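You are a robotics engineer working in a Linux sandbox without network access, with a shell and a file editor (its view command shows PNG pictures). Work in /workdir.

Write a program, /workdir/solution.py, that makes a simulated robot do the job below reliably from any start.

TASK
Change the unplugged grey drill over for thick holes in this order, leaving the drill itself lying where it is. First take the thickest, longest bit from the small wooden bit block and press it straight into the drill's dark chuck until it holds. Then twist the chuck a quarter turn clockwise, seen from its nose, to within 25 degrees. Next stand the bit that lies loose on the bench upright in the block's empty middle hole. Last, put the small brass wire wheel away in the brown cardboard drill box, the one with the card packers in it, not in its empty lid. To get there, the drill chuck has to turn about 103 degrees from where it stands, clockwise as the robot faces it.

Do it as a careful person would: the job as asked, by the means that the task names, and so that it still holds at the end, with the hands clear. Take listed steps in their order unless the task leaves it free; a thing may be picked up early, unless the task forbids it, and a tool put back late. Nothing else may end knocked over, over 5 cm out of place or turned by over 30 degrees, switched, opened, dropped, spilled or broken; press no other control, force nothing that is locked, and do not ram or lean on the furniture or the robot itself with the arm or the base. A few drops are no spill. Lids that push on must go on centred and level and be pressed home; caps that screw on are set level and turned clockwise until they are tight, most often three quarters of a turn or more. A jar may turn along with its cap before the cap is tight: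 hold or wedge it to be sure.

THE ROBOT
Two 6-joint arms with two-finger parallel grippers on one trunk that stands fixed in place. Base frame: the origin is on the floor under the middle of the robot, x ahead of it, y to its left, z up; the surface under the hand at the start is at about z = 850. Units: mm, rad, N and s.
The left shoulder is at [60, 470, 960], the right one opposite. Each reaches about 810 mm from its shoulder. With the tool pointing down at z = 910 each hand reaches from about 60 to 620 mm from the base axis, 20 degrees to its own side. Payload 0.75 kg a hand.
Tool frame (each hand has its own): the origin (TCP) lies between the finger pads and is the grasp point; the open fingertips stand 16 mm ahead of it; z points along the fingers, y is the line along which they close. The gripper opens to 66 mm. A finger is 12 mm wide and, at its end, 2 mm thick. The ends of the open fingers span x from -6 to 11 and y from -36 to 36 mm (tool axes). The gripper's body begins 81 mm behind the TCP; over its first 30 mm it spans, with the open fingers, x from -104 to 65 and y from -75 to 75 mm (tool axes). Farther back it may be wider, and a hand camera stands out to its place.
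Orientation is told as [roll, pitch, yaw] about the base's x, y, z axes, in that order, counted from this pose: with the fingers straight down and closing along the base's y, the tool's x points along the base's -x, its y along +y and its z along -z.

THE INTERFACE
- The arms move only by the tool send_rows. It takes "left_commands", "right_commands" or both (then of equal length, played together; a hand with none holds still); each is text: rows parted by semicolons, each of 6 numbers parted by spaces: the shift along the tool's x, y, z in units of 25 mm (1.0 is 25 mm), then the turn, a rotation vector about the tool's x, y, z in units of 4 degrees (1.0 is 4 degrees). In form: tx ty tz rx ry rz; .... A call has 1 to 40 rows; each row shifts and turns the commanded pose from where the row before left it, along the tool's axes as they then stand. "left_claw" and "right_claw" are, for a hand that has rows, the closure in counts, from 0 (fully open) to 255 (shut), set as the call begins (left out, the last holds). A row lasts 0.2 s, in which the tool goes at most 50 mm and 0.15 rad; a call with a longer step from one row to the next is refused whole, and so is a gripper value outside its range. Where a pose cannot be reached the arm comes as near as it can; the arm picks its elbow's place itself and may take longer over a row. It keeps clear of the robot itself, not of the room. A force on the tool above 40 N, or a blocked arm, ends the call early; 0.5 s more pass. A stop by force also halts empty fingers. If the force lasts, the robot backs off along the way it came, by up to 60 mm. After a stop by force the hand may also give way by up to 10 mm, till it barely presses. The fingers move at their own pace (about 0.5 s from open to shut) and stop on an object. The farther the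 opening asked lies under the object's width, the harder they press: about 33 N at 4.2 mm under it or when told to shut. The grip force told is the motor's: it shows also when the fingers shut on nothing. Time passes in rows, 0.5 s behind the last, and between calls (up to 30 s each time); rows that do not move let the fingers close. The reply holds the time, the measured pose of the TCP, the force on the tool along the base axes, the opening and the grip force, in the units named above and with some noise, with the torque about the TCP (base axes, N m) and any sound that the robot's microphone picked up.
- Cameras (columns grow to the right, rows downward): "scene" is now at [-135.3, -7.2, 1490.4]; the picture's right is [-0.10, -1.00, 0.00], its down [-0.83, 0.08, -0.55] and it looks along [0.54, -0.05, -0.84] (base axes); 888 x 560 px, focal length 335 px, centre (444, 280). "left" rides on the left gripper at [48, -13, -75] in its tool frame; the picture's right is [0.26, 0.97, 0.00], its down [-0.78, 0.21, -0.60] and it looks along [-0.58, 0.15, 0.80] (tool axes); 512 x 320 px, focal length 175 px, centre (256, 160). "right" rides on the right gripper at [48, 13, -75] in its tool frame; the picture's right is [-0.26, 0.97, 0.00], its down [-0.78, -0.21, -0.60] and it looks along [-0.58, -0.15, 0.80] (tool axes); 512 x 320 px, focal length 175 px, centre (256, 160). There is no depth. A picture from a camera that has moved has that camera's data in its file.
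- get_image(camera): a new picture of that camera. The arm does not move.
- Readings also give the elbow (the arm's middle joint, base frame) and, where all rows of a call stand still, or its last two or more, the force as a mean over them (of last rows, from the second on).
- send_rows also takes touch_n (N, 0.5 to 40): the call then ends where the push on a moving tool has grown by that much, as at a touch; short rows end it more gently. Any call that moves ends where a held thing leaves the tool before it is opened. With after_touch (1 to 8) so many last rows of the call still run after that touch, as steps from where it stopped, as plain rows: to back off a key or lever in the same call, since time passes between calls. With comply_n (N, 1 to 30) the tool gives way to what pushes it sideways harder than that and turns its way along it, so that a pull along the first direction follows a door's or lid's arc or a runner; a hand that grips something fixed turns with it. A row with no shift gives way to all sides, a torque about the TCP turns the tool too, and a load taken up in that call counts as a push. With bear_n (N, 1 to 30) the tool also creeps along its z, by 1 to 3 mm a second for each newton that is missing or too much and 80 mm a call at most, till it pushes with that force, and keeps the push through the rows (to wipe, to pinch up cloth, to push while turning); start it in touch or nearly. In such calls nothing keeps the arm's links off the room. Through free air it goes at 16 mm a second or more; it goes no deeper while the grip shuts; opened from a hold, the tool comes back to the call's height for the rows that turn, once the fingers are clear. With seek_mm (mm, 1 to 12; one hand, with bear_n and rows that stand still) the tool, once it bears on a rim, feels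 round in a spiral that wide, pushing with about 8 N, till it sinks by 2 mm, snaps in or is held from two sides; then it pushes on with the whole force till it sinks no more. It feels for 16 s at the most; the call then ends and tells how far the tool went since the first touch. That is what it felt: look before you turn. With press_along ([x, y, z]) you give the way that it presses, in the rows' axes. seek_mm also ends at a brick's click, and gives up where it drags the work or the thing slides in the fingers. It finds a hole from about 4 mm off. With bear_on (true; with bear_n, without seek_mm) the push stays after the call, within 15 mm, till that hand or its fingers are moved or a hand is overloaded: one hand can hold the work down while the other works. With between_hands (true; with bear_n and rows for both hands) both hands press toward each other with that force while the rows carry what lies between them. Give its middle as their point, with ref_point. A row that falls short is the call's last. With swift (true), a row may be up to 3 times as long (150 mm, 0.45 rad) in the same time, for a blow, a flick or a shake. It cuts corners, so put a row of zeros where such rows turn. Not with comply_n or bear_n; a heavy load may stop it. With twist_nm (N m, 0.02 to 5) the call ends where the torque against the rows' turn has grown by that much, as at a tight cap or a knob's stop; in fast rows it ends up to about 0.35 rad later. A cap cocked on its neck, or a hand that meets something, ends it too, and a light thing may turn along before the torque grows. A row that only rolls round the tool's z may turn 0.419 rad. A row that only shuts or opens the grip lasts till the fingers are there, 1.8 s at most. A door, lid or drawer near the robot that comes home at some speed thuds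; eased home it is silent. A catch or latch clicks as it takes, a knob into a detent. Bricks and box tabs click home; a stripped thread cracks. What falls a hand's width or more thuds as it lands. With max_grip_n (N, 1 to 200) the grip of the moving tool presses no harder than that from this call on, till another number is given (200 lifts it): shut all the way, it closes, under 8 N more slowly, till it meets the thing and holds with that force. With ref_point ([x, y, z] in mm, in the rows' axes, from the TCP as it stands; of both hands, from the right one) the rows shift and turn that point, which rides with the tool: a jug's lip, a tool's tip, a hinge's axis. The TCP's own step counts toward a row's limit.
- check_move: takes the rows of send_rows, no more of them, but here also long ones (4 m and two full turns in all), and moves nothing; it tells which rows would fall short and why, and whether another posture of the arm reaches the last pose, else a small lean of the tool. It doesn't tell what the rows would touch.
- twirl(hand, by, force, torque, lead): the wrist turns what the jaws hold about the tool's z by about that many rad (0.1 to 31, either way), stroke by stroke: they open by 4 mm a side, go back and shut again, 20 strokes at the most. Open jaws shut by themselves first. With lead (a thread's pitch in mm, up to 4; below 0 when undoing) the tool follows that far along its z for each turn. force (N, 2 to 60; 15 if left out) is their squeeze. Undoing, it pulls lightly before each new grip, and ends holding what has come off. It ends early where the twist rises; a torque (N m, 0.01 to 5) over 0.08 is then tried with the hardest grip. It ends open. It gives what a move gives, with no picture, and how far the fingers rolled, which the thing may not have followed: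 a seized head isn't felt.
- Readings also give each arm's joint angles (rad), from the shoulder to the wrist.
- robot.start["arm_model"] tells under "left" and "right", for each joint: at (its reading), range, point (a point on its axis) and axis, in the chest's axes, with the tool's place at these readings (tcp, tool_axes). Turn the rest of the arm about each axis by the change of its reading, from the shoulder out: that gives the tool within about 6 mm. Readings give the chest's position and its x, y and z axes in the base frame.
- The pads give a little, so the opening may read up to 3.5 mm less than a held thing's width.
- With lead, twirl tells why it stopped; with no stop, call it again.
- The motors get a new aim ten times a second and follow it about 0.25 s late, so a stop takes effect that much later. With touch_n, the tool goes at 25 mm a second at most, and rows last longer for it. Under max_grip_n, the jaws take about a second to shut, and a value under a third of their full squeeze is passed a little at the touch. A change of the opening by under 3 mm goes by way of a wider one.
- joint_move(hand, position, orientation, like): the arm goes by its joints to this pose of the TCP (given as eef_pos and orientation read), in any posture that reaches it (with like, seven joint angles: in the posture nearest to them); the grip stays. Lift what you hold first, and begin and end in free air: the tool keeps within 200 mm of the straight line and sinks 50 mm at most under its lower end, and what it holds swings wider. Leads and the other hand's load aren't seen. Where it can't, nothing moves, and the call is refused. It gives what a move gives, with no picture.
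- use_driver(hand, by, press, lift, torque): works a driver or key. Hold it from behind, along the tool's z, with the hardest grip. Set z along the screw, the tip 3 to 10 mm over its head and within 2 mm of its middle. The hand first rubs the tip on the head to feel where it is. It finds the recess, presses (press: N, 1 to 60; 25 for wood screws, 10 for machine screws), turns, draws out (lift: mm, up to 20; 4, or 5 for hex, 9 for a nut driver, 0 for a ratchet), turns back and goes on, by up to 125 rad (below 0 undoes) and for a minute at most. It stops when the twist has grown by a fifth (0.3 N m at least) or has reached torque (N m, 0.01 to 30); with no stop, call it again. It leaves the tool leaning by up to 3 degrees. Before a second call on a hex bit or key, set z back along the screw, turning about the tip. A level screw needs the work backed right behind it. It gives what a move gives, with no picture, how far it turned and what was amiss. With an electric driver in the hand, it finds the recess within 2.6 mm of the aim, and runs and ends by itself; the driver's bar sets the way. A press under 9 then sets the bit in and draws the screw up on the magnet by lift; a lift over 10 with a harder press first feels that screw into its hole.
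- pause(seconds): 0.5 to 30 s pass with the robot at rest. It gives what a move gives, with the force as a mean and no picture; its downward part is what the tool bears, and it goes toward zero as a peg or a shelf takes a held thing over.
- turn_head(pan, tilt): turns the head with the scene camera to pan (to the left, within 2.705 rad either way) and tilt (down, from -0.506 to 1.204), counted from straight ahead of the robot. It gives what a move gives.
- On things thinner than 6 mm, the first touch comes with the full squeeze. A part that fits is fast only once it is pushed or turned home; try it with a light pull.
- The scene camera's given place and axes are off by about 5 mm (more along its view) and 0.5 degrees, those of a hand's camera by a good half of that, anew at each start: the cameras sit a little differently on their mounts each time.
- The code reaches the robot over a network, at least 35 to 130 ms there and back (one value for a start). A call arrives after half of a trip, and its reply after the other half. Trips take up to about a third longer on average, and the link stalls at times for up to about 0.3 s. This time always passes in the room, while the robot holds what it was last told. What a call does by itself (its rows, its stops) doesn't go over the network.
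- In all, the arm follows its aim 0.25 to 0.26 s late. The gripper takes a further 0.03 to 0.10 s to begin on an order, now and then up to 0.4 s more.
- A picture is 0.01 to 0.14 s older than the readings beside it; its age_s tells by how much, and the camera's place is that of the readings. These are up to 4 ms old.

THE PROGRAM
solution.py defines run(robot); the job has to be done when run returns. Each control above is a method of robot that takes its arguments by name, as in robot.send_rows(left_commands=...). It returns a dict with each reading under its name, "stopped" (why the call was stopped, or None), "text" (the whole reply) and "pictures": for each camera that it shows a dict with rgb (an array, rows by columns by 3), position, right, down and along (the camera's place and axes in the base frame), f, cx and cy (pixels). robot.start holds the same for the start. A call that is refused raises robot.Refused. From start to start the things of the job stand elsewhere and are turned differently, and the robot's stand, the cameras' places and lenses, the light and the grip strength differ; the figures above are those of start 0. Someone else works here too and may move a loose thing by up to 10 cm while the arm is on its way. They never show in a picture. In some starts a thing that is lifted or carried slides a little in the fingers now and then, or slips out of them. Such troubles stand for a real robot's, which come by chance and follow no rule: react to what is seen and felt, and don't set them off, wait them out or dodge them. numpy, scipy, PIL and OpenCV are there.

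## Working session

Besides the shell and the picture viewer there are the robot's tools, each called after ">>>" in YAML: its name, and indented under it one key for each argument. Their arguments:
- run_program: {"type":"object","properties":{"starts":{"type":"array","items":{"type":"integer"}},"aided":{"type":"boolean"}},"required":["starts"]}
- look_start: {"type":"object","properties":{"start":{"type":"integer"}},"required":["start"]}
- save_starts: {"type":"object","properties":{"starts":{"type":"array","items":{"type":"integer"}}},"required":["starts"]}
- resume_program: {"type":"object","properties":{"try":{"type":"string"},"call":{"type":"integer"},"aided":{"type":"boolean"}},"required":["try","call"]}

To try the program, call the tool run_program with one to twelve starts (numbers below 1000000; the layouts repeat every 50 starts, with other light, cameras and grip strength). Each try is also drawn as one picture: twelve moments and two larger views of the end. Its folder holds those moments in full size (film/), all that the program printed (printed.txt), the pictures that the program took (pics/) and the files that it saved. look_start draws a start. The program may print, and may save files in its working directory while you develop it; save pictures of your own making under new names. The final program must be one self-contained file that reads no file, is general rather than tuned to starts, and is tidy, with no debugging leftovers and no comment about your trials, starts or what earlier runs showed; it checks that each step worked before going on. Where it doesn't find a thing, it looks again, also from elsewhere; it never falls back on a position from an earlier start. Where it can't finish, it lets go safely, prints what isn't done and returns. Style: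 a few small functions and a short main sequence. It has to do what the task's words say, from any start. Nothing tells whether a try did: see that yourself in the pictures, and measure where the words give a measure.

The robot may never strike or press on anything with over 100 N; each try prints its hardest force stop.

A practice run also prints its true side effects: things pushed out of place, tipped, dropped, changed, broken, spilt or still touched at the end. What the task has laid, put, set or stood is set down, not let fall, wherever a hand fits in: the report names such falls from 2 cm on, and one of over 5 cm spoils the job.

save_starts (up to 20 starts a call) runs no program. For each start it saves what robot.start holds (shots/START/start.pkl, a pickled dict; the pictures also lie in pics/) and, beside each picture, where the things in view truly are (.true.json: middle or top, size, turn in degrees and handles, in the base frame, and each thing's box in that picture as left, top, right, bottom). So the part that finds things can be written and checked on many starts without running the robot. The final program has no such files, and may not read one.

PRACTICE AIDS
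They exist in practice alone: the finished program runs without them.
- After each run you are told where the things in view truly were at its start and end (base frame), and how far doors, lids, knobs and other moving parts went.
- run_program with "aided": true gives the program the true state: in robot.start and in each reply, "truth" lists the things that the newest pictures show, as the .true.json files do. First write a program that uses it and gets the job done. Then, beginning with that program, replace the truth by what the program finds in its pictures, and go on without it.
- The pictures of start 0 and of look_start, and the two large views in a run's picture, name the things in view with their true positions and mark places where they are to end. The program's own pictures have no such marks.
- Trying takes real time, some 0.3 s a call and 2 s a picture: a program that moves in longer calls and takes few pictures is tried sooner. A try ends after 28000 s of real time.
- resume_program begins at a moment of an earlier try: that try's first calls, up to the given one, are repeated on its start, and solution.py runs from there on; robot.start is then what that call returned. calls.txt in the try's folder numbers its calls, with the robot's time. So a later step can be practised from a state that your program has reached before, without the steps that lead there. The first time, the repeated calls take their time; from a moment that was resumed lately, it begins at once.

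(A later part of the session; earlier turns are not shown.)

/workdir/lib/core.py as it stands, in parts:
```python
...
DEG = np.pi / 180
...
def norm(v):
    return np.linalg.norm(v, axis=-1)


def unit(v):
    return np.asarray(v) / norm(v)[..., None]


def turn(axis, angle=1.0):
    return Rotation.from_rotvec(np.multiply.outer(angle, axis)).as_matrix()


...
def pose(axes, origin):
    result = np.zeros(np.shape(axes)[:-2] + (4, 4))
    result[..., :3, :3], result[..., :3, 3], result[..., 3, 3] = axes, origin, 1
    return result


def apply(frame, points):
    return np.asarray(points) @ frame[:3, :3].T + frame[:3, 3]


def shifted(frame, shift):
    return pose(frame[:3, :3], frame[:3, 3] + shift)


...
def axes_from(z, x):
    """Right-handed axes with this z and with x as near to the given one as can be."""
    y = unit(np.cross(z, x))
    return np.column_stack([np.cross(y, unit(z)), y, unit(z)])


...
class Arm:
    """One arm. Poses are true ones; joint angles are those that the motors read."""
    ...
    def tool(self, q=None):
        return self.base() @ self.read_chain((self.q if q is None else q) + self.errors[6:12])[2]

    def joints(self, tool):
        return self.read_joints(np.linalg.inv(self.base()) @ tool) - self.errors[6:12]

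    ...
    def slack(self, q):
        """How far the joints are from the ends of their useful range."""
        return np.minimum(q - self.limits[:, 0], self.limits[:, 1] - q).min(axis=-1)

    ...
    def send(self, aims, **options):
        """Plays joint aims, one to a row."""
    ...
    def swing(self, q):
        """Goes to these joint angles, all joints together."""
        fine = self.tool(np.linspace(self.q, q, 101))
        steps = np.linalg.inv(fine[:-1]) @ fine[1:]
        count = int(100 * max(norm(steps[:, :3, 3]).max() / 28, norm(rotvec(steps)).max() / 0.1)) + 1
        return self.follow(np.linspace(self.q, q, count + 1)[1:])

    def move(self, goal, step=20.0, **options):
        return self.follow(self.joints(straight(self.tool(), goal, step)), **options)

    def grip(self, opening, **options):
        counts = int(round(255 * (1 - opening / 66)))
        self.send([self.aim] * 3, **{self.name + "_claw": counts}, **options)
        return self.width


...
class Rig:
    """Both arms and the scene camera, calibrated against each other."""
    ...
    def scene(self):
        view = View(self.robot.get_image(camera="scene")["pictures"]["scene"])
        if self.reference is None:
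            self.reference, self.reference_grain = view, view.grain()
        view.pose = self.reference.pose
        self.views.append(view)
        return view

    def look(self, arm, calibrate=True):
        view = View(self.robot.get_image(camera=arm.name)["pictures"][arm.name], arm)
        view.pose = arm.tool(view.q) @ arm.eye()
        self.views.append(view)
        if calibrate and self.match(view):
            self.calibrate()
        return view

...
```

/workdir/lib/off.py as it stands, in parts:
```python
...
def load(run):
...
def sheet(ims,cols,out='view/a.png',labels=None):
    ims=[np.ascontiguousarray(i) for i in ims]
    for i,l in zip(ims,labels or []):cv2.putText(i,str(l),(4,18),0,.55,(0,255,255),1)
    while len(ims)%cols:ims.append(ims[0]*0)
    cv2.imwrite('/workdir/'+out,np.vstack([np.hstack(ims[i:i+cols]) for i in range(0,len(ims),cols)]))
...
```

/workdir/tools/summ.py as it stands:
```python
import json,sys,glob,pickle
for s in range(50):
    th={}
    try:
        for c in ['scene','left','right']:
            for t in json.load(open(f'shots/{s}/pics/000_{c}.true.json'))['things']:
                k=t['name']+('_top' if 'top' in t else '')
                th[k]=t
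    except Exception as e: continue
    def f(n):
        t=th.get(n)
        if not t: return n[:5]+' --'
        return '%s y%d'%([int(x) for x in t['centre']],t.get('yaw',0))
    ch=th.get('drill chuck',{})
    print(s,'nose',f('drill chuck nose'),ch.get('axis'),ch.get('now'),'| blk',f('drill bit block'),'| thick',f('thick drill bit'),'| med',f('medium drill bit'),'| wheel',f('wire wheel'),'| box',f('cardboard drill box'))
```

```bash
cd /workdir && cat src/20_view.py lib/rec.py lib/off.py exp/e4.py tools/build.sh
```

```text
# ----------------------------------------------------------------- cameras

def proper(axes):
    return Rotation.from_matrix(axes).as_matrix()


def camera_pose(picture):
    axes = np.column_stack([picture["right"], picture["down"], picture["along"]])
    return pose(proper(axes), picture["position"])


class View:
    """A picture with the pose of its camera."""

    def __init__(self, picture, arm=None):
        self.rgb, self.arm, self.f = np.asarray(picture["rgb"]), arm, picture["f"]
        self.lens = np.array([[self.f, 0, picture["cx"] - 0.5], [0, self.f, picture["cy"] - 0.5], Z])
        self.pose = self.told = camera_pose(picture)
        self.q = arm.read_joints(self.told @ np.linalg.inv(arm.mount)) if arm else None
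        self.matches = None

    @property
    def place(self):
        return self.pose[:3, 3]

    def project(self, points):
        seen = (np.asarray(points) - self.place) @ self.pose[:3, :3] @ self.lens.T
        return np.where(seen[..., 2:] > 5, seen[..., :2] / np.maximum(seen[..., 2:], 5), -1e3)

    def hit(self, pixels, height=BENCH):
        """Where the rays through these pixels reach the given height."""
        rays = np.insert(np.asarray(pixels, float), 2, 1, axis=-1) @ (self.pose[:3, :3] @ np.linalg.inv(self.lens)).T
        return self.place + rays * (height - self.place[2]) / rays[..., 2:]

    def from_above(self, image, height=BENCH):
        """The image laid onto a level plane, one pixel to a millimetre: columns are x, rows y."""
        plane = np.column_stack([X, Y, np.append(AREA_CORNER, height) - self.place])
        warp = self.lens @ self.pose[:3, :3].T @ plane
        flat = cv2.warpPerspective(image, warp, AREA_SIZE, flags=cv2.INTER_LINEAR | cv2.WARP_INVERSE_MAP)
        rows, columns = np.ogrid[:AREA_SIZE[1], :AREA_SIZE[0]]
        flat[warp[2, 0] * columns + warp[2, 1] * rows + warp[2, 2] <= 0] = 0
        return flat

    def grain(self):
        """Features of the bench's surface: their places, pixels and descriptors."""
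        red, blue = self.rgb[..., 0].astype(float), self.rgb[..., 2]
        brown = cv2.morphologyEx(np.uint8(red > 1.4 * blue + 6), cv2.MORPH_CLOSE, np.ones((3, 3)))
        mask = cv2.erode(self.from_above(brown), np.ones((9, 9)))
        grey = self.from_above(cv2.cvtColor(self.rgb, cv2.COLOR_RGB2GRAY))
        keys, descriptors = cv2.SIFT_create(contrastThreshold=0.01).detectAndCompute(grey, mask)
        places = np.array([[*(key.pt + AREA_CORNER), BENCH] for key in keys]).reshape(-1, 3)
        return places, self.project(places), descriptors


class Rig:
    """Both arms and the scene camera, calibrated against each other."""

    SCENE_SPREAD = np.repeat([5, 0.01], 3)
    ARM_SPREAD = np.repeat([4, 0.01, 0.015, 0.06, 3, 0.005], 3)

    def __init__(self, robot):
        self.robot = robot
        self.left, self.right = Arm(robot, "left"), Arm(robot, "right")
        self.errors = np.zeros(42)
        self.views = []
        self.reference = self.reference_grain = None

    def scene(self):
        view = View(self.robot.get_image(camera="scene")["pictures"]["scene"])
        if self.reference is None:
            self.reference, self.reference_grain = view, view.grain()
        view.pose = self.reference.pose
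        self.views.append(view)
        return view

    def look(self, arm, calibrate=True):
        view = View(self.robot.get_image(camera=arm.name)["pictures"][arm.name], arm)
        view.pose = arm.tool(view.q) @ arm.eye()
        self.views.append(view)
        if calibrate and self.match(view):
            self.calibrate()
        return view

    def match(self, view):
        """Pairs the bench's grain in a hand's picture with that in the scene picture."""
        places, pixels, descriptors = view.grain()
        known_places, known_pixels, known = self.reference_grain
        if len(places) < 20:
            return False
        pairs = np.array([(a.queryIdx, a.trainIdx) for a, b in cv2.BFMatcher().knnMatch(descriptors, known, k=2)
                          if a.distance < 0.8 * b.distance
                          and norm(places[a.queryIdx] - known_places[a.trainIdx]) < 120])
        if len(pairs) < 20:
            return False
        agree = cv2.findHomography(places[pairs[:, 0], :2], known_places[pairs[:, 1], :2], cv2.RANSAC, 1.5)[1]
        pairs = pairs[agree.ravel() > 0]
        if len(pairs) < 20:
            return False
        pairs = pairs[::len(pairs) // 150 + 1]
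        view.matches = pixels[pairs[:, 0]], known_pixels[pairs[:, 1]]
        return True

    def assume(self, errors):
        """Places all views by these errors, which count in units of their usual spread."""
        scene = errors[:6] * self.SCENE_SPREAD
        for view in self.views:
            if view.arm is None:
                view.pose = self.reference.told @ pose(turn(scene[3:]), scene[:3])
        for arm, own in (self.left, errors[6:24]), (self.right, errors[24:]):
            arm.errors = own * self.ARM_SPREAD
            views = [view for view in self.views if view.arm is arm]
            if views:
                for view, camera in zip(views, arm.tool(np.array([view.q for view in views])) @ arm.eye()):
                    view.pose = camera

    def calibrate(self):
        def misfit(errors):
            self.assume(errors)
            gaps = [errors]
            for view in self.views:
                if view.matches:
                    seen = view.hit(view.matches[0])
                    blur = np.hypot(0.4, 0.2 * norm(seen - view.place) ** 2 / (view.place[2] - BENCH) / view.f)
                    gap = (seen - self.reference.hit(view.matches[1]))[:, :2] / blur[:, None]
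                    gaps.append((gap / (1 + gap ** 2) ** 0.25).ravel())
            return np.concatenate(gaps)

        self.errors = least_squares(misfit, self.errors, method="lm", ftol=1e-4, max_nfev=1500).x
        self.assume(self.errors)

"""Dev only: records every call and the views."""
import pickle,time,sys,traceback,numpy as np
np.set_printoptions(precision=2,suppress=True,linewidth=200)
class Rec:
    def __init__(s,robot):
        s._r=robot;s.start=robot.start;s.Refused=robot.Refused;s.log=[];s.truth={};s.t=0;s._note(robot.start)
    def _note(s,r):
        for t in r.get('truth') or []: s.truth[t['name']+('_top' if 'top' in t else '')]=t
        s.t=r.get('time',s.t)
    def __getattr__(s,n):
        def f(**k):
            r=getattr(s._r,n)(**k);s._note(r);s.last=r
            s.log.append((n,k,{a:b for a,b in r.items() if a!='pictures'}))
            if r.get('stopped'):print('   [call %d %s stopped: %s]'%(len(s.log),n,r['stopped']))
            for a in r:
                if 'sound' in a or 'heard' in a: print('   [call %d %s: %s]'%(len(s.log),a,r[a]))
            return r
        return f
def dump(rec,rig,extra=None):
    V=[dict(rgb=v.rgb,pose=v.pose,told=v.told,f=v.f,lens=v.lens,q=v.q,arm=v.arm.name if v.arm else None,tag=getattr(v,'tag',None),matches=v.matches) for v in rig.views] if rig else []
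    pickle.dump(dict(start=rec.start,log=rec.log,views=V,errors=rig.errors if rig else None,truth=rec.truth,extra=extra),open('log.pkl','wb'))
"""Dev only: load logs offline."""
import sys,pickle;sys.path.insert(0,'/workdir/lib')
from core import *
np.set_printoptions(precision=2,suppress=True,linewidth=200)
class Fake:
    def __init__(s,start): s.start=start
def load(run):
    import glob
    D=pickle.load(open(glob.glob(f'/workdir/runs/{run}/log.pkl')[0],'rb'))
    rig=Rig(Fake(D['start']))
    for d in D['views']:
        T=d['told'];v=View(dict(rgb=d['rgb'],f=d['f'],cx=d['lens'][0,2]+.5,cy=d['lens'][1,2]+.5,position=T[:3,3],right=T[:3,0],down=T[:3,1],along=T[:3,2]),getattr(rig,d['arm']) if d['arm'] else None)
        v.tag=d['tag'];v.matches=d['matches'];rig.views.append(v)
        if d.get('width') is not None: v.width=d['width']
        if rig.reference is None and v.arm is None: rig.reference=v
    rig.errors=D['errors'];rig.assume(rig.errors)
    return rig,D
def crop(v,c,r,size=600,gamma=1,draw=()):
    u=v.project(c) if len(c)==3 else np.array(c,float)
    if len(c)==3: r=r*v.f/max(20,(np.array(c)-v.place)@v.pose[:3,2])
    s=size/(2*r);M=np.array([[s,0,size/2-s*u[0]],[0,s,size/2-s*u[1]]])
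    im=cv2.warpAffine(v.rgb,M,(size,size),flags=cv2.INTER_CUBIC)
    im=np.ascontiguousarray((255*(im/255.)**gamma).astype(np.uint8)[...,::-1])
    for pts,col in draw:
        pts=np.asarray(pts)
        if not len(pts):continue
        for p in (v.project(pts.reshape(-1,3)) if pts.shape[-1]==3 else pts):
            cv2.circle(im,tuple(int(a*16) for a in np.clip(M@[*p,1],-1e5,1e5)),20,col,-1,cv2.LINE_AA,4)
    return im
def sheet(ims,cols,out='view/a.png',labels=None):
    ims=[np.ascontiguousarray(i) for i in ims]
    for i,l in zip(ims,labels or []):cv2.putText(i,str(l),(4,18),0,.55,(0,255,255),1)
    while len(ims)%cols:ims.append(ims[0]*0)
    cv2.imwrite('/workdir/'+out,np.vstack([np.hstack(ims[i:i+cols]) for i in range(0,len(ims),cols)]))
def rect(v,o,ex,ey,xr,yr,s,gamma=.55,grid=10):
    xs=np.arange(xr[0],xr[1],1/s);ys=np.arange(yr[0],yr[1],1/s)
    P=np.array(o)+xs[None,:,None]*ex+ys[:,None,None]*ey
    uv=v.project(P).astype(np.float32)
    im=cv2.remap(v.rgb,uv[...,0],uv[...,1],cv2.INTER_CUBIC)
    im=np.ascontiguousarray((255*(im/255.)**gamma).astype(np.uint8)[...,::-1]);g=im.copy()
    if grid:
      for x in range(int(np.ceil(xr[0]/grid))*grid,xr[1],grid):cv2.line(g,(int((x-xr[0])*s),0),(int((x-xr[0])*s),9999),(0,255,0) if x else (0,0,255))
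      for y in range(int(np.ceil(yr[0]/grid))*grid,yr[1],grid):cv2.line(g,(0,int((y-yr[0])*s)),(9999,int((y-yr[0])*s)),(0,255,0) if y else (0,0,255))
    return cv2.addWeighted(im,.6,g,.4,0)
import sys;sys.path.insert(0,'/workdir/lib')
from rec import *
def P(p,yaw=0,pitch=0,roll=0): return pose(turn(Z,yaw*DEG)@turn(Y,pitch*DEG)@turn(X,roll*DEG)@Arm.FINGERS_DOWN,np.array(p,float))
def run(robot):
    sys.stdout=open('out.txt','w',buffering=1)
    rec=Rec(robot);rig=Rig(rec);L,R=rig.left,rig.right
    def go(a,T,look=True,cal=True):
        q=a.joints(T)
        if a.slack(q)<0: print('unreachable',T[:3,3],q);return
        a.swing(q);t=time.time()
        if look: v=rig.look(a,cal);print(len(rig.views)-1,a.name,T[:3,3],a.tool()[:3,3]-T[:3,3],v.matches and len(v.matches[0]),round(time.time()-t,1))
    go(L,P([250,450,1100]),0);go(R,P([250,-450,1100]),0)
    rec.turn_head(pan=0,tilt=0.9);rig.scene()
    for a,s in ((L,1),(R,-1)):
        for x,y,yaw,pitch,roll in [(330,400,0,20,0),(460,380,-60,0,20),(480,230,-170,20,0),(390,80,-150,15,0),(290,200,-110,-15,-15),(280,50,-30,-10,0),(330,250,30,0,-20)]:
            go(a,P([x,s*y,1075],s*yaw,pitch,s*roll))
        go(a,P([250,s*450,1100]),0)
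    dump(rec,rig)
#!/bin/bash
# build.sh exp/x.py : core + experiment
cd /workdir; cat src/[0-8]*.py $1 > solution.py; cat src/[0-8]*.py > lib/core.py; python3 -m py_compile solution.py
```

View /workdir/start0/pics/000_scene.png

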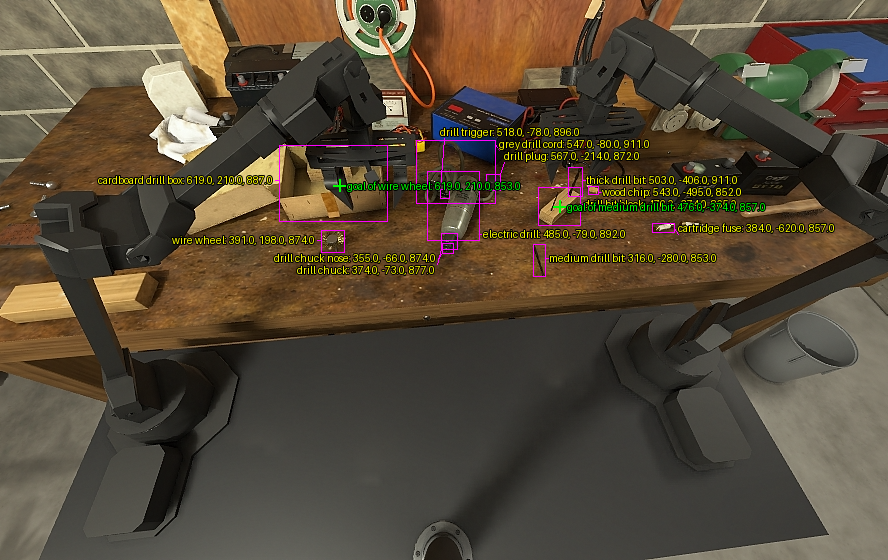

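```bash
cd /workdir && python3 - <<'E'
import sys;sys.path.insert(0,'lib')
from off import *
rig,D=load('009_start2')
ims=[rig.views[i].rgb[...,::-1] for i in (14,15,16,17,18,19,20,21,22)]
sheet(ims,3,'view/a.png',[14,15,16,17,18,19,20,21,22])
for k,t in D['truth'].items(): print(k,t)
print(D['log'][5][2].keys())
print(D['log'][5][2]['text'])
E
```

```text
drill chuck nose {'name': 'drill chuck nose', 'centre': [367.0, -19.0, 883.0], 'size': [25.0, 25.0, 14.0], 'yaw': 89.0, 'tilt': 90, 'foot_top_z': [867.0, 899.0]}
drill chuck {'name': 'drill chuck', 'centre': [387.0, -19.0, 883.0], 'moves': 'turns', 'axis': [-1.0, 0.01, 0.0], 'pivot': [390.0, -19.0, 883.0], 'now': 1.2, 'shut_open': [0.0, 360.0]}
medium drill bit {'name': 'medium drill bit', 'centre': [316.0, -230.0, 853.0], 'size': [6.0, 6.0, 94.0], 'yaw': -90.0, 'tilt': 90, 'foot_top_z': [850.0, 856.0]}
bit block slot_top {'name': 'bit block slot', 'top': [370.0, -375.0, 857.0], 'size': [7.0, 7.0], 'yaw': 172.0}
wire wheel {'name': 'wire wheel', 'centre': [249.0, 142.0, 874.0], 'size': [50.0, 50.0, 49.0], 'yaw': 158.0, 'tilt': 0, 'foot_top_z': [850.0, 899.0]}
cardboard drill box_top {'name': 'cardboard drill box', 'top': [619.0, 260.0, 853.0], 'size': [236.0, 196.0], 'yaw': -85.0}
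thick drill bit {'name': 'thick drill bit', 'centre': [328.0, -369.0, 911.0], 'size': [8.0, 8.0, 106.0], 'yaw': 172.0, 'tilt': 0, 'foot_top_z': [858.0, 964.0]}
thin drill bit {'name': 'thin drill bit', 'centre': [412.0, -381.0, 899.0], 'size': [4.0, 4.0, 82.0], 'yaw': 172.0, 'tilt': 0, 'foot_top_z': [858.0, 940.0]}
drill bit block {'name': 'drill bit block', 'centre': [370.0, -375.0, 865.0], 'size': [120.0, 40.0, 30.0], 'yaw': 172.0, 'tilt': 0, 'foot_top_z': [850.0, 880.0]}
electric drill {'name': 'electric drill', 'centre': [494.0, 14.0, 877.0], 'size': [180.0, 138.0, 67.0], 'yaw': -1.0, 'tilt': 11, 'foot_top_z': [831.0, 922.0]}
grey drill cord {'name': 'grey drill cord', 'centre': [541.0, -216.0, 896.0], 'corners': [[779.0, -306.0, 953.0], [499.0, 74.0, 865.0], [355.0, -51.0, 855.0], [622.0, -422.0, 871.0]], 'top_z': 996.0}
drill trigger {'name': 'drill trigger', 'centre': [525.0, 26.0, 874.0], 'handles': [[516.0, 27.0, 874.0]], 'moves': 'slides', 'axis': [1.0, -0.01, 0.0], 'now': -0.0, 'shut_open': [0.0, 7.0]}
drill plug {'name': 'drill plug', 'centre': [584.0, -150.0, 871.0], 'size': [37.0, 50.0, 42.0], 'yaw': -90.0, 'tilt': 1, 'foot_top_z': [850.0, 892.0]}
wood chip {'name': 'wood chip', 'centre': [543.0, -445.0, 852.0], 'size': [27.0, 22.0, 4.0], 'yaw': -120.0, 'tilt': 0, 'foot_top_z': [850.0, 854.0]}
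timber batten {'name': 'timber batten', 'centre': [300.0, 770.0, 870.0], 'size': [260.0, 70.0, 40.0], 'yaw': -88.0, 'tilt': 0, 'foot_top_z': [850.0, 890.0]}
cardboard box lid {'name': 'cardboard box lid', 'centre': [598.0, 515.0, 926.0], 'size': [258.0, 219.0, 80.0], 'yaw': -85.0, 'tilt': 17, 'foot_top_z': [850.0, 1002.0]}
cartridge fuse {'name': 'cartridge fuse', 'centre': [384.0, -570.0, 857.0], 'size': [51.0, 15.0, 15.0], 'yaw': -80.0, 'tilt': 5, 'foot_top_z': [849.0, 865.0]}
gate battery {'name': 'gate battery', 'centre': [495.0, -690.0, 897.0], 'size': [151.0, 65.0, 94.0], 'yaw': -87.0, 'tilt': 0, 'foot_top_z': [850.0, 944.0]}
inner bench outlet switch {'name': 'inner bench outlet switch', 'centre': [625.0, -645.0, 1033.0], 'handles': [[617.0, -642.0, 1033.0]], 'moves': 'turns', 'axis': [0.0, 0.0, 1.0], 'pivot': [636.0, -650.0, 1033.0], 'now': 0.0, 'shut_open': [0.0, 48.0]}
cardboard drill box {'name': 'cardboard drill box', 'centre': [619.0, 260.0, 887.0], 'size': [250.0, 210.0, 74.0], 'yaw': -85.0, 'tilt': 0, 'foot_top_z': [850.0, 924.0]}
long card packer {'name': 'long card packer', 'centre': [685.0, 284.0, 871.0], 'size': [115.0, 67.0, 37.0], 'yaw': -85.0, 'tilt': 0, 'foot_top_z': [853.0, 890.0]}
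card scrap {'name': 'card scrap', 'centre': [505.0, 389.0, 851.0], 'size': [13.0, 10.0, 3.0], 'yaw': -70.0, 'tilt': 0, 'foot_top_z': [850.0, 853.0]}
blue charger plug {'name': 'blue charger plug', 'centre': [644.0, -409.0, 867.0], 'size': [37.0, 50.0, 42.0], 'yaw': 134.0, 'tilt': 97, 'foot_top_z': [844.0, 891.0]}
blue charger black clamp lever {'name': 'blue charger black clamp lever', 'centre': [723.0, -360.0, 857.0], 'handles': [[727.0, -384.0, 857.0]], 'moves': 'turns', 'axis': [0.0, 0.0, 1.0], 'pivot': [729.0, -337.0, 857.0], 'now': -0.0, 'shut_open': [0.0, 28.0]}
marked pine block {'name': 'marked pine block', 'centre': [490.0, 750.0, 867.0], 'size': [200.0, 90.0, 35.0], 'yaw': -86.0, 'tilt': 0, 'foot_top_z': [850.0, 885.0]}
blue charger mains cord {'name': 'blue charger mains cord', 'centre': [711.0, -435.0, 862.0], 'corners': [[838.0, -402.0, 854.0], [781.0, -287.0, 875.0], [577.0, -515.0, 853.0], [630.0, -563.0, 854.0]], 'top_z': 879.0}
small card packer {'name': 'small card packer', 'centre': [713.0, 173.0, 867.0], 'size': [53.0, 32.0, 28.0], 'yaw': -85.0, 'tilt': 0, 'foot_top_z': [853.0, 881.0]}
cream charger plug {'name': 'cream charger plug', 'centre': [831.0, 257.0, 868.0], 'size': [37.0, 50.0, 42.0], 'yaw': 8.0, 'tilt': 97, 'foot_top_z': [846.0, 889.0]}
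yellow multimeter {'name': 'yellow multimeter', 'centre': [782.0, 76.0, 871.0], 'size': [128.0, 70.0, 42.0], 'yaw': -82.0, 'tilt': 0, 'foot_top_z': [850.0, 892.0]}
multimeter dial {'name': 'multimeter dial', 'centre': [784.0, 64.0, 889.0], 'handles': [[784.0, 64.0, 893.0]], 'moves': 'turns', 'axis': [0.0, 0.0, -1.0], 'pivot': [784.0, 64.0, 890.0], 'now': 0.0, 'shut_open': [0.0, 180.0]}
dict_keys(['stopped', 'text', 'taken', 'truth'])
taken
```

View /workdir/view/a.png

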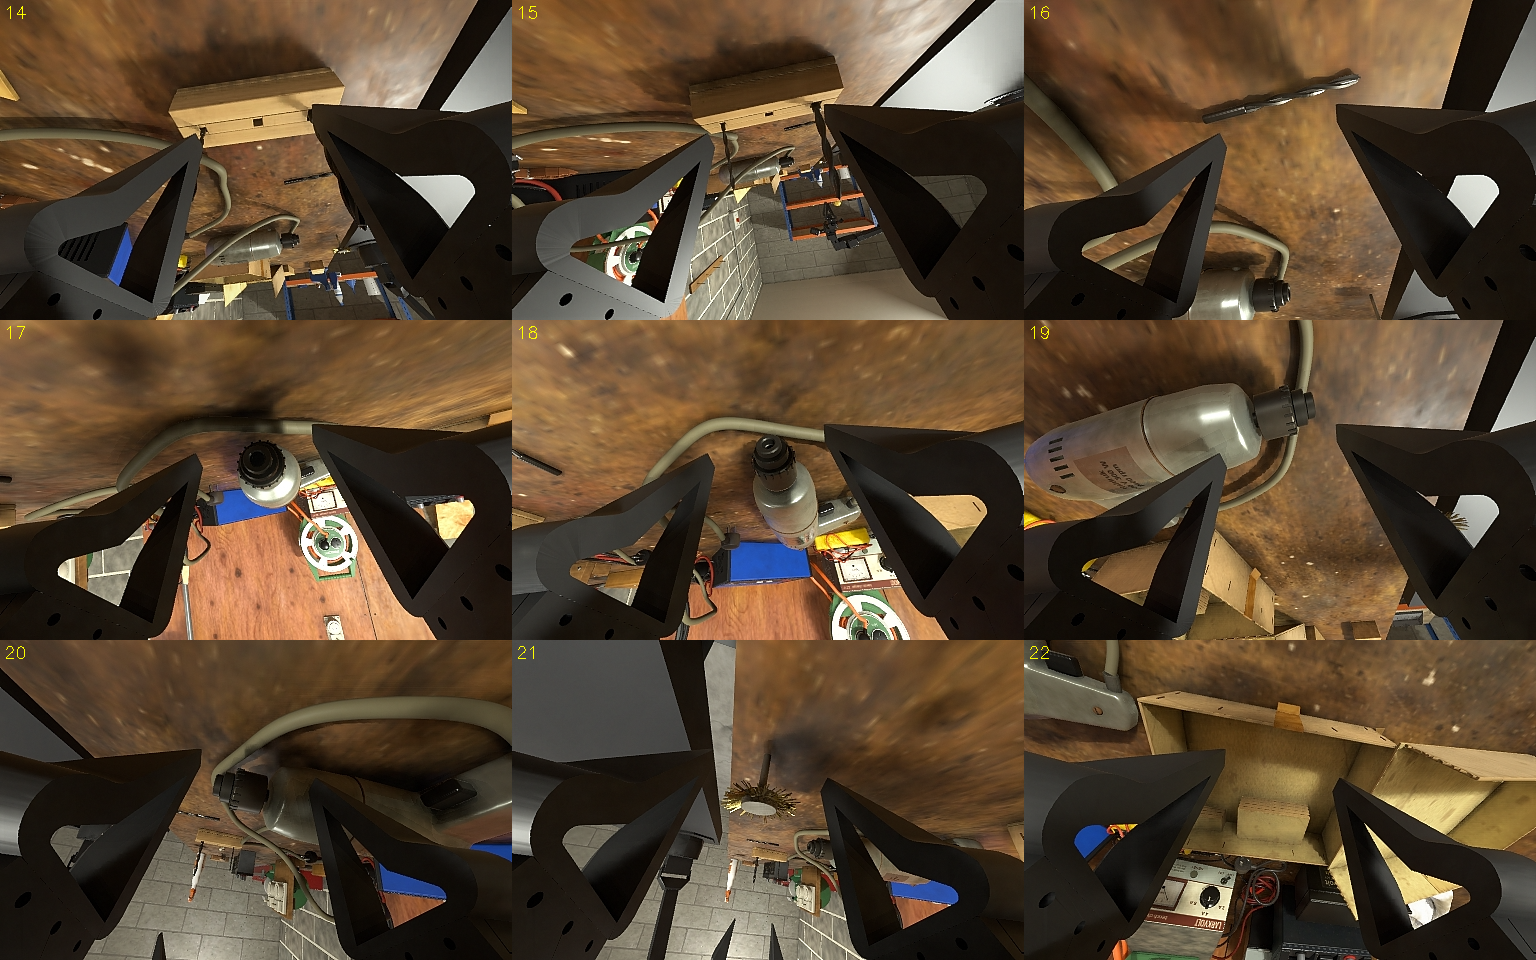

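```bash
cd /workdir && cat > lib/rec.py <<'E'
"""Dev only: records every call and the views."""
import pickle,time,sys,traceback,numpy as np
np.set_printoptions(precision=2,suppress=True,linewidth=200)
class Rec:
    def __init__(s,robot):
        s._r=robot;s.start=robot.start;s.Refused=robot.Refused;s.log=[];s.truth={};s.t=0;s._note(robot.start);s.rig=None;s.states=[];s.truth0=None
    def _note(s,r):
        for t in r.get('truth') or []: s.truth[t['name']+('_top' if 'top' in t else '')]=t
        s.t=r.get('time',s.t)
    def __getattr__(s,n):
        def f(**k):
            if s.rig: s.states.append((len(s.log),[(a.q.copy(),a.aim.copy(),a.width) for a in (s.rig.left,s.rig.right)],len(s.rig.views),s.rig.errors.copy()))
            r=getattr(s._r,n)(**k);s._note(r);s.last=r
            s.log.append((n,k,{a:b for a,b in r.items() if a!='pictures'}))
            if r.get('stopped'):print('   [call %d %s stopped: %s]'%(len(s.log),n,r['stopped']))
            for a in r:
                if 'sound' in a or 'heard' in a: print('   [call %d %s: %s]'%(len(s.log),a,r[a]))
            return r
        return f
def dump(rec,rig,extra=None):
    V=[dict(rgb=v.rgb,pose=v.pose,told=v.told,f=v.f,lens=v.lens,q=v.q,arm=v.arm.name if v.arm else None,tag=getattr(v,'tag',None),matches=v.matches,width=getattr(v,'width',None),hands=getattr(v,'hands',None)) for v in rig.views] if rig else []
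    pickle.dump(dict(start=rec.start,log=rec.log,views=V,errors=rig.errors if rig else None,truth=rec.truth,truth0=rec.truth0,extra=extra,states=rec.states),open('log.pkl','wb'))
E
cat > exp/common.py <<'E'

import sys;sys.path.insert(0,'/workdir/lib')
from rec import *
def P(p,yaw=0,pitch=0,roll=0): return pose(turn(Z,yaw*DEG)@turn(Y,pitch*DEG)@turn(X,roll*DEG)@Arm.FINGERS_DOWN,np.array(p,float))
def tr(rec,n):
    t=rec.truth[n];return n,t.get('centre'),t.get('yaw'),t.get('tilt'),t.get('now')
def quick_survey(rec,rig):
    L,R=rig.left,rig.right
    def go(a,T,look=True):
        a.swing(a.joints(T))
        if look: rig.look(a)
    go(L,P([250,450,1100]),0);go(R,P([250,-450,1100]),0)
    rec.turn_head(pan=0,tilt=0.9);rig.scene();rec.truth0=dict(rec.truth)
    for a,s in ((L,1),(R,-1)):
        for x,y,yaw,pitch,roll in [(330,400,0,20,0),(460,380,-60,0,20),(390,80,-150,15,0),(290,200,-110,-15,-15),(330,250,30,0,-20)]:
            go(a,P([x,s*y,1075],s*yaw,pitch,s*roll))
def run(robot):
    sys.stdout=open('out.txt','w',buffering=1)
    rec=Rec(robot);rig=Rig(rec);rec.rig=rig
    try: main(rec,rig,rig.left,rig.right)
    except Exception: traceback.print_exc(file=sys.stdout)
    dump(rec,rig)
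E
cat > tools/build.sh <<'E'
#!/bin/bash
# build.sh exp/x.py : core + common + experiment
cd /workdir; cat src/[0-8]*.py exp/common.py $1 > solution.py; cat src/[0-8]*.py > lib/core.py; python3 -m py_compile solution.py
E
cat > exp/e5.py <<'E'
def settle(a,T,n=2):
    for i in range(n):
        e=a.tool()[:3,3]-T[:3,3]
        if norm(e)<1.2:break
        a.move(T,5)
    print('  err',a.tool()[:3,3]-T[:3,3])
def main(rec,rig,L,R):
    quick_survey(rec,rig)
    c=np.array(rec.truth['thick drill bit']['centre']);g=c+[0,0,14]
    az=np.arctan2(*(g-R.shoulder)[1::-1])/DEG
    T=P(g,az,-60);pre=shifted(T,-60*T[:3,2])
    print(R.slack(R.joints(T)),R.joints(T))
    R.swing(R.joints(shifted(pre,120*Z)));R.move(pre);rig.look(R).tag='pre'
    R.grip(30);R.move(T,10);settle(R,T);rig.look(R,False).tag='at'
    print('w',R.grip(0),rec.last['right_grip_force']);rig.look(R,False).tag='shut';print(tr(rec,'thick drill bit'),R.tool()[:3,3])
    R.move(shifted(R.tool(),40*Z),5);R.move(shifted(T,150*Z));rig.look(R,False).tag='up';rig.scene()
    print(tr(rec,'thick drill bit'),tr(rec,'drill bit block'),R.tool()[:3,3],R.width)
    ax=-unit(np.array(rec.truth['drill chuck']['axis']));face=np.array(rec.truth['drill chuck nose']['centre'])-9.5*ax
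    sh=np.array([np.sin(60*DEG),0,np.cos(60*DEG)])
    Rm=axes_from(ax,Z)@axes_from(sh,-Z).T
    G=pose(Rm,face-Rm@sh*67-20*ax)
    print(R.slack(R.joints(G)),R.joints(G))
    R.swing(R.joints(shifted(G,170*Z)));R.move(shifted(G,10*Z));settle(R,G);rig.look(R).tag='front';rig.scene()
    print(tr(rec,'thick drill bit'),apply(R.tool(),14*sh),R.tool()[:3,:3]@sh,R.width)
    for p,yaw,pitch in (((-20,70,70),-90,-35),((-10,60,60),-70,-45),((-10,70,80),-110,-20)):
        V=P(face+p,yaw,pitch);print(L.slack(L.joints(V)))
        if pitch==-35:L.swing(L.joints(shifted(V,110*Z+50*Y)))
        L.move(V);rig.look(L).tag='side'
    R.move(shifted(G,15*ax),5);settle(R,shifted(G,15*ax));rig.look(L).tag='near';rig.look(R).tag='near'
    print(tr(rec,'thick drill bit'),tr(rec,'drill chuck nose'))
    r=R.send([R.aim]*3,bear_n=15,seek_mm=5,press_along=list(sh));print(r['text'])
    rig.look(L,False).tag='seek';rig.look(R,False).tag='seek'
    print(tr(rec,'thick drill bit'),tr(rec,'drill chuck nose'))
E
tools/build.sh exp/e5.py; python3 tools/summ.py | head -60
```

```text
0 nose [355, -66, 874] y92 [-0.93, 0.36, -0.1] 12.8 | blk [476, -374, 865] y-50 | thick [503, -406, 911] y-50 | med [316, -280, 853] y-90 | wheel [391, 198, 874] y69 | box [619, 210, 887] y-85
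1 nose [367, -70, 883] y90 [-1.0, 0.01, 0.0] 1.0 | blk [343, -209, 865] y-23 | thick [382, -225, 911] y-23 | med [316, -280, 853] y-90 | wheel [403, 71, 874] y-71 | box [619, 210, 887] y-85
2 nose [367, -19, 883] y89 [-1.0, 0.01, 0.0] 1.2 | blk [370, -375, 865] y172 | thick [328, -369, 911] y172 | med [316, -230, 853] y-90 | wheel [249, 142, 874] y158 | box cardb --
3 nose [367, 30, 883] y90 [-1.0, 0.01, 0.0] 1.1 | blk [445, -328, 865] y-19 | thick [485, -342, 911] y-19 | med [316, -180, 853] y-90 | wheel [451, 239, 874] y22 | box cardb --
4 nose [417, -20, 883] y90 [-1.0, 0.01, 0.0] 1.1 | blk [519, -146, 865] y27 | thick [556, -127, 911] y27 | med [366, -230, 853] y-90 | wheel [395, 93, 874] y5 | box cardb --
5 nose [367, 30, 883] y90 [-1.0, 0.01, 0.0] 1.1 | blk [375, -251, 865] y-37 | thick [408, -276, 911] y-37 | med [316, -180, 853] y-90 | wheel [250, 257, 874] y-129 | box cardb --
6 nose [367, -20, 883] y90 [-1.0, 0.01, 0.0] 1.0 | blk [459, -128, 865] y-178 | thick [417, -130, 911] y-178 | med [316, -230, 853] y-90 | wheel [402, 235, 874] y61 | box cardb --
7 nose [355, 34, 874] y92 [-0.93, 0.36, -0.1] 12.8 | blk [480, -162, 865] y66 | thick [497, -124, 911] y66 | med [316, -180, 853] y-90 | wheel [446, 237, 874] y164 | box cardb --
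8 nose [367, 30, 883] y90 [-1.0, 0.01, 0.0] 1.0 | blk [402, -278, 865] y-33 | thick [437, -301, 911] y-33 | med [316, -180, 853] y-90 | wheel [307, 80, 874] y-145 | box cardb --
9 nose [367, -69, 883] y89 [-1.0, 0.01, 0.0] 1.1 | blk [444, -403, 865] y-5 | thick [486, -407, 911] y-5 | med [316, -280, 853] y-90 | wheel [295, 181, 874] y172 | box cardb --
10 nose [355, -66, 874] y92 [-0.93, 0.36, -0.1] 12.8 | blk [441, -385, 865] y-50 | thick [468, -417, 911] y-50 | med [316, -280, 853] y-90 | wheel [318, 69, 874] y-128 | box [619, 210, 887] y-85
11 nose [417, -19, 883] y89 [-1.0, 0.01, 0.0] 1.1 | blk [378, -272, 865] y177 | thick [336, -270, 911] y177 | med [366, -230, 853] y-90 | wheel [375, 53, 874] y-87 | box cardb --
12 nose [367, -20, 883] y90 [-1.0, 0.01, 0.0] 1.1 | blk [445, -356, 865] y-168 | thick [404, -365, 911] y-168 | med [316, -230, 853] y-90 | wheel [344, 129, 874] y165 | box cardb --
13 nose [367, -20, 884] y90 [-1.0, 0.01, 0.0] 1.2 | blk [469, -357, 865] y-135 | thick [439, -387, 911] y-135 | med [316, -230, 853] y-90 | wheel [410, 175, 874] y-79 | box cardb --
14 nose [367, -20, 883] y90 [-1.0, 0.01, 0.0] 1.1 | blk [487, -346, 865] y-11 | thick [528, -354, 911] y-11 | med [316, -230, 853] y-90 | wheel [402, 190, 874] y170 | box [619, 260, 887] y-85
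15 nose [355, 34, 874] y92 [-0.93, 0.36, -0.1] 12.8 | blk [469, -205, 865] y-172 | thick [427, -211, 911] y-172 | med [316, -180, 853] y-90 | wheel [266, 271, 874] y25 | box [619, 310, 887] y-85
16 nose [352, 26, 875] y95 [-0.95, 0.3, -0.1] 12.9 | blk [462, -95, 865] y-178 | thick [420, -97, 911] y-179 | med [316, -180, 853] y-90 | wheel [256, 264, 874] y15 | box cardb --
17 nose [367, -20, 883] y90 [-1.0, 0.01, 0.0] 1.1 | blk [464, -371, 865] y-99 | thick [457, -412, 911] y-99 | med [316, -230, 853] y-90 | wheel [412, 278, 874] y115 | box cardb --
18 nose [367, 31, 883] y89 [-1.0, 0.01, 0.0] 1.0 | blk [414, -76, 865] y13 | thick [455, -67, 911] y13 | med [316, -180, 853] y-90 | wheel [257, 243, 874] y-141 | box [619, 310, 887] y-85
19 nose [355, -16, 874] y92 [-0.93, 0.36, -0.1] 12.8 | blk [438, -234, 865] y-175 | thick [396, -238, 911] y-175 | med [316, -230, 853] y-90 | wheel [448, 223, 874] y67 | box cardb --
20 nose [367, -20, 883] y90 [-1.0, 0.01, 0.0] 1.1 | blk [378, -330, 865] y180 | thick [336, -330, 911] y180 | med [316, -230, 853] y-90 | wheel [319, 78, 874] y-76 | box [619, 260, 887] y-85
21 nose [367, -70, 883] y90 [-1.0, 0.01, 0.0] 1.0 | blk [439, -313, 865] y-156 | thick [401, -330, 911] y-156 | med [316, -280, 853] y-90 | wheel [278, 52, 874] y131 | box cardb --
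22 nose [355, -16, 874] y92 [-0.93, 0.36, -0.1] 12.8 | blk [456, -192, 865] y-17 | thick [496, -204, 911] y-17 | med [316, -230, 853] y-90 | wheel [304, 179, 874] y-119 | box [619, 260, 887] y-85
23 nose [417, -19, 883] y89 [-1.0, 0.01, 0.0] 1.1 | blk [371, -301, 865] y-42 | thick [402, -329, 911] y-42 | med [366, -230, 853] y-90 | wheel [338, 38, 874] y-123 | box cardb --
24 nose [355, -66, 874] y92 [-0.93, 0.36, -0.1] 12.8 | blk [462, -232, 865] y106 | thick [450, -192, 911] y106 | med [316, -280, 853] y-90 | wheel [451, 176, 874] y-57 | box [619, 210, 887] y-85
25 nose [367, 31, 883] y89 [-1.0, 0.01, 0.0] 1.0 | blk [399, -318, 865] y-134 | thick [370, -348, 911] y-134 | med [316, -180, 853] y-90 | wheel [350, 248, 874] y-162 | box cardb --
26 nose [367, 29, 883] y90 [-1.0, 0.0, 0.0] 1.0 | blk [348, -92, 865] y-165 | thick [307, -103, 911] y-165 | med [316, -180, 853] y-90 | wheel [393, 212, 874] y-96 | box [619, 310, 887] y-85
27 nose [367, -21, 883] y90 [-1.0, 0.01, 0.0] 1.0 | blk [438, -262, 865] y-151 | thick [401, -282, 911] y-151 | med [316, -230, 853] y-90 | wheel [286, 225, 874] y131 | box [619, 260, 887] y-85
28 nose [355, -66, 874] y92 [-0.93, 0.36, -0.1] 12.8 | blk [444, -284, 865] y-132 | thick [416, -315, 911] y-132 | med [316, -280, 853] y-90 | wheel [406, 144, 874] y-172 | box [619, 210, 887] y-85
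29 nose [367, 30, 883] y90 [-1.0, 0.01, 0.0] 1.2 | blk [411, -246, 865] y-169 | thick [370, -254, 911] y-169 | med [316, -180, 853] y-90 | wheel [282, 272, 874] y110 | box cardb --
30 nose [367, -70, 883] y90 [-1.0, 0.01, 0.0] 1.0 | blk [393, -421, 865] y-12 | thick [434, -430, 911] y-12 | med [316, -280, 853] y-90 | wheel [342, 6, 874] y-168 | box cardb --
31 nose [367, -20, 883] y90 [-1.0, 0.01, 0.0] 1.0 | blk [456, -274, 865] y-30 | thick [492, -295, 911] y-30 | med [316, -230, 853] y-90 | wheel [329, 267, 874] y-82 | box cardb --
32 nose [355, -66, 874] y92 [-0.93, 0.36, -0.1] 12.8 | blk [470, -191, 865] y-39 | thick [503, -217, 911] y-38 | med [316, -280, 853] y-90 | wheel [406, 140, 874] y96 | box [619, 210, 887] y-85
33 nose [417, -20, 883] y90 [-1.0, 0.01, 0.0] 1.1 | blk [525, -384, 865] y-78 | thick [534, -425, 911] y-78 | med [366, -230, 853] y-90 | wheel [392, 181, 874] y-21 | box cardb --
34 nose [367, -19, 883] y89 [-1.0, 0.01, 0.0] 1.1 | blk [360, -360, 865] y-120 | thick [339, -396, 911] y-120 | med [316, -230, 853] y-90 | wheel [375, 230, 874] y-86 | box cardb --
35 nose [367, 30, 883] y90 [-1.0, 0.01, 0.0] 1.1 | blk [392, -222, 865] y-179 | thick [350, -223, 911] y-179 | med [316, -180, 853] y-90 | wheel [303, 125, 874] y-180 | box cardb --
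36 nose [367, -20, 883] y90 [-1.0, 0.01, 0.0] 1.2 | blk [417, -318, 865] y-135 | thick [387, -348, 911] y-135 | med [316, -230, 853] y-90 | wheel [442, 281, 874] y-78 | box cardb --
37 nose [417, 30, 883] y90 [-1.0, 0.01, 0.0] 1.1 | blk [498, -323, 865] y14 | thick [538, -313, 911] y15 | med [366, -180, 853] y-90 | wheel [466, 344, 874] y-151 | box cardb --
38 nose [355, -16, 874] y92 [-0.93, 0.36, -0.1] 12.8 | blk [466, -225, 865] y7 | thick [508, -220, 911] y7 | med [316, -230, 853] y-90 | wheel [319, 152, 874] y110 | box cardb --
39 nose [367, -20, 883] y90 [-1.0, 0.01, 0.0] 1.2 | blk [415, -353, 865] y-50 | thick [442, -385, 911] y-50 | med [316, -230, 853] y-90 | wheel [321, 41, 874] y-16 | box [619, 260, 887] y-85
40 nose [405, -15, 874] y92 [-0.93, 0.36, -0.1] 12.8 | blk [530, -174, 865] y94 | thick [527, -131, 911] y94 | med [366, -230, 853] y-90 | wheel [362, 157, 874] y-126 | box cardb --
41 nose [367, -20, 883] y90 [-1.0, 0.01, 0.0] 1.1 | blk [366, -144, 865] y82 | thick [372, -102, 911] y82 | med [316, -230, 853] y-90 | wheel [291, 56, 874] y175 | box [619, 260, 887] y-85
42 nose [367, -19, 883] y89 [-1.0, 0.01, 0.0] 1.1 | blk [337, -319, 865] y-155 | thick [299, -337, 911] y-155 | med [316, -230, 853] y-90 | wheel [414, 164, 874] y-96 | box cardb --
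43 nose [367, 31, 883] y89 [-1.0, 0.01, 0.0] 1.1 | blk [486, -288, 865] y-142 | thick [453, -314, 911] y-142 | med [316, -180, 853] y-90 | wheel [362, 187, 874] y58 | box cardb --
44 nose [405, -16, 874] y92 [-0.93, 0.36, -0.1] 12.8 | blk [530, -259, 865] y111 | thick [515, -220, 911] y111 | med [366, -230, 853] y-90 | wheel [356, 234, 874] y-43 | box cardb --
45 nose [355, -66, 874] y92 [-0.93, 0.36, -0.1] 12.8 | blk [450, -285, 865] y-1 | thick [492, -286, 911] y-1 | med [316, -280, 853] y-90 | wheel [270, 2, 874] y-11 | box cardb --
46 nose [367, 31, 883] y89 [-1.0, 0.01, 0.0] 1.1 | blk [454, -270, 865] y54 | thick [479, -236, 911] y54 | med [316, -180, 853] y-90 | wheel [341, 232, 874] y-174 | box cardb --
47 nose [356, -65, 874] y91 [-0.92, 0.37, -0.1] 12.7 | blk [479, -200, 865] y136 | thick [447, -174, 911] y135 | med [316, -280, 853] y-90 | wheel [341, 73, 874] y58 | box [619, 210, 887] y-85
48 nose [417, -20, 883] y90 [-1.0, 0.01, 0.0] 1.2 | blk [477, -156, 865] y-105 | thick [466, -197, 911] y-105 | med [366, -230, 853] y-90 | wheel [299, 96, 874] y144 | box cardb --
49 nose [367, -19, 883] y89 [-1.0, 0.01, 0.0] 1.2 | blk [418, -358, 865] y132 | thick [390, -327, 911] y132 | med [316, -230, 853] y-90 | wheel [371, 271, 874] y-97 | box cardb --
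```

>>> run_program:
  starts: [0,2]
  aided: true

```text
start 0: the program ran to its end; ended at 56 s after 29 calls; force stops 0; side effects: none; picture: runs/013_start0/film.png
truly, at the start (base frame, mm): drill chuck nose middle [355.0, -66.0, 874.0], turned 92.0 degrees; drill chuck middle [374.0, -73.0, 877.0], turned to 12.8 degrees (shut 0.0, open 360.0); medium drill bit middle [316.0, -280.0, 853.0], turned -90.0 degrees; bit block slot top [476.0, -374.0, 857.0], turned -50.0 degrees; wire wheel middle [391.0, 198.0, 874.0], turned 69.0 degrees; cardboard drill box top [619.0, 210.0, 853.0], turned -85.0 degrees; thin drill bit middle [449.0, -342.0, 899.0], turned -50.0 degrees; thick drill bit middle [503.0, -406.0, 911.0], turned -50.0 degrees; drill bit block middle [476.0, -374.0, 865.0], turned -50.0 degrees; electric drill middle [485.0, -79.0, 892.0], turned -21.0 degrees; drill trigger middle [518.0, -78.0, 896.0], slid to -0.0 (shut 0.0, open 7.0); drill plug middle [567.0, -214.0, 872.0], turned -102.0 degrees; grey drill cord middle [547.0, -80.0, 911.0]; wood chip middle [543.0, -495.0, 852.0], turned -120.0 degrees; cardboard drill box middle [619.0, 210.0, 887.0], turned -85.0 degrees; cartridge fuse middle [384.0, -620.0, 857.0], turned -80.0 degrees
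truly, at the end (base frame, mm): drill chuck nose middle [355.0, -66.0, 874.0], turned 92.0 degrees; drill chuck middle [374.0, -73.0, 877.0], turned to 12.8 degrees (shut 0.0, open 360.0); medium drill bit middle [316.0, -280.0, 853.0], turned -90.0 degrees; bit block slot top [476.0, -374.0, 857.0], turned -50.0 degrees; wire wheel middle [391.0, 198.0, 874.0], turned 69.0 degrees; cardboard drill box top [619.0, 210.0, 853.0], turned -85.0 degrees; thick drill bit middle [503.0, -406.0, 911.0], turned -50.0 degrees; drill bit block middle [476.0, -374.0, 865.0], turned -50.0 degrees; wood chip middle [543.0, -495.0, 852.0], turned -120.0 degrees; blue charger plug middle [644.0, -458.0, 868.0], turned 159.0 degrees; cartridge fuse middle [384.0, -620.0, 857.0], turned -80.0 degrees; drill plug middle [567.0, -214.0, 872.0], turned -102.0 degrees; blue charger mains cord middle [711.0, -485.0, 862.0]; blue charger black clamp lever middle [723.0, -410.0, 857.0], turned to -0.0 degrees (shut 0.0, open 28.0); cartridge fuse middle [384.0, -695.0, 857.0], turned -105.0 degrees; electric drill middle [485.0, -79.0, 892.0], turned -21.0 degrees
truly, parts that move: drill chuck turns from 0 (shut) to 360 (open) degrees: 12.8 at the start, 12.8 to 12.8 on the way, 12.8 at the end; drill trigger slides from 0 (shut) to 7 (open) mm: -0 at the start, -0 to -0 on the way, -0 at the end; blue charger black clamp lever turns from 0 (shut) to 28 (open) degrees: -0 at the start, -0 to -0 on the way, -0 at the end; inner bench outlet switch turns from 0 (shut) to 48 (open) degrees: 0 at the start, 0 to 0 on the way, 0 at the end

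start 2: the program ran to its end; ended at 61 s after 30 calls; force stops 0; side effects: none; picture: runs/013_start2/film.png
truly, at the start (base frame, mm): drill chuck nose middle [367.0, -19.0, 883.0], turned 89.0 degrees; drill chuck middle [387.0, -19.0, 883.0], turned to 1.2 degrees (shut 0.0, open 360.0); medium drill bit middle [316.0, -230.0, 853.0], turned -90.0 degrees; bit block slot top [370.0, -375.0, 857.0], turned 172.0 degrees; wire wheel middle [249.0, 142.0, 874.0], turned 158.0 degrees; cardboard drill box top [619.0, 260.0, 853.0], turned -85.0 degrees; thick drill bit middle [328.0, -369.0, 911.0], turned 172.0 degrees; thin drill bit middle [412.0, -381.0, 899.0], turned 172.0 degrees; drill bit block middle [370.0, -375.0, 865.0], turned 172.0 degrees; electric drill middle [494.0, 14.0, 877.0], turned -1.0 degrees; grey drill cord middle [541.0, -216.0, 896.0]; drill trigger middle [525.0, 26.0, 874.0], slid to -0.0 (shut 0.0, open 7.0); drill plug middle [584.0, -150.0, 871.0], turned -90.0 degrees; wood chip middle [543.0, -445.0, 852.0], turned -120.0 degrees
truly, at the end (base frame, mm): drill chuck nose middle [367.0, -19.0, 883.0], turned 89.0 degrees; drill chuck middle [387.0, -19.0, 883.0], turned to 1.2 degrees (shut 0.0, open 360.0); medium drill bit middle [316.0, -230.0, 853.0], turned -90.0 degrees; bit block slot top [370.0, -375.0, 857.0], turned 172.0 degrees; wire wheel middle [249.0, 142.0, 874.0], turned 158.0 degrees; cardboard drill box top [619.0, 260.0, 853.0], turned -85.0 degrees; thick drill bit middle [328.0, -369.0, 911.0], turned 172.0 degrees; drill bit block middle [370.0, -375.0, 865.0], turned 172.0 degrees; thin drill bit middle [412.0, -381.0, 899.0], turned 172.0 degrees; cartridge fuse middle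 [384.0, -570.0, 857.0], turned -80.0 degrees; wood chip middle [543.0, -445.0, 852.0], turned -120.0 degrees; cartridge fuse middle [384.0, -645.0, 857.0], turned -105.0 degrees; grey drill cord middle [541.0, -216.0, 896.0]; cardboard drill box middle [619.0, 260.0, 887.0], turned -85.0 degrees; drill trigger middle [525.0, 26.0, 874.0], slid to -0.0 (shut 0.0, open 7.0); electric drill middle [494.0, 14.0, 877.0], turned -1.0 degrees
truly, parts that move: drill chuck turns from 0 (shut) to 360 (open) degrees: 1.2 at the start, 1.2 to 1.2 on the way, 1.2 at the end; drill trigger slides from 0 (shut) to 7 (open) mm: -0 at the start, -0 to -0 on the way, -0 at the end; inner bench outlet switch turns from 0 (shut) to 48 (open) degrees: 0 at the start, 0 to 0 on the way, 0 at the end
```

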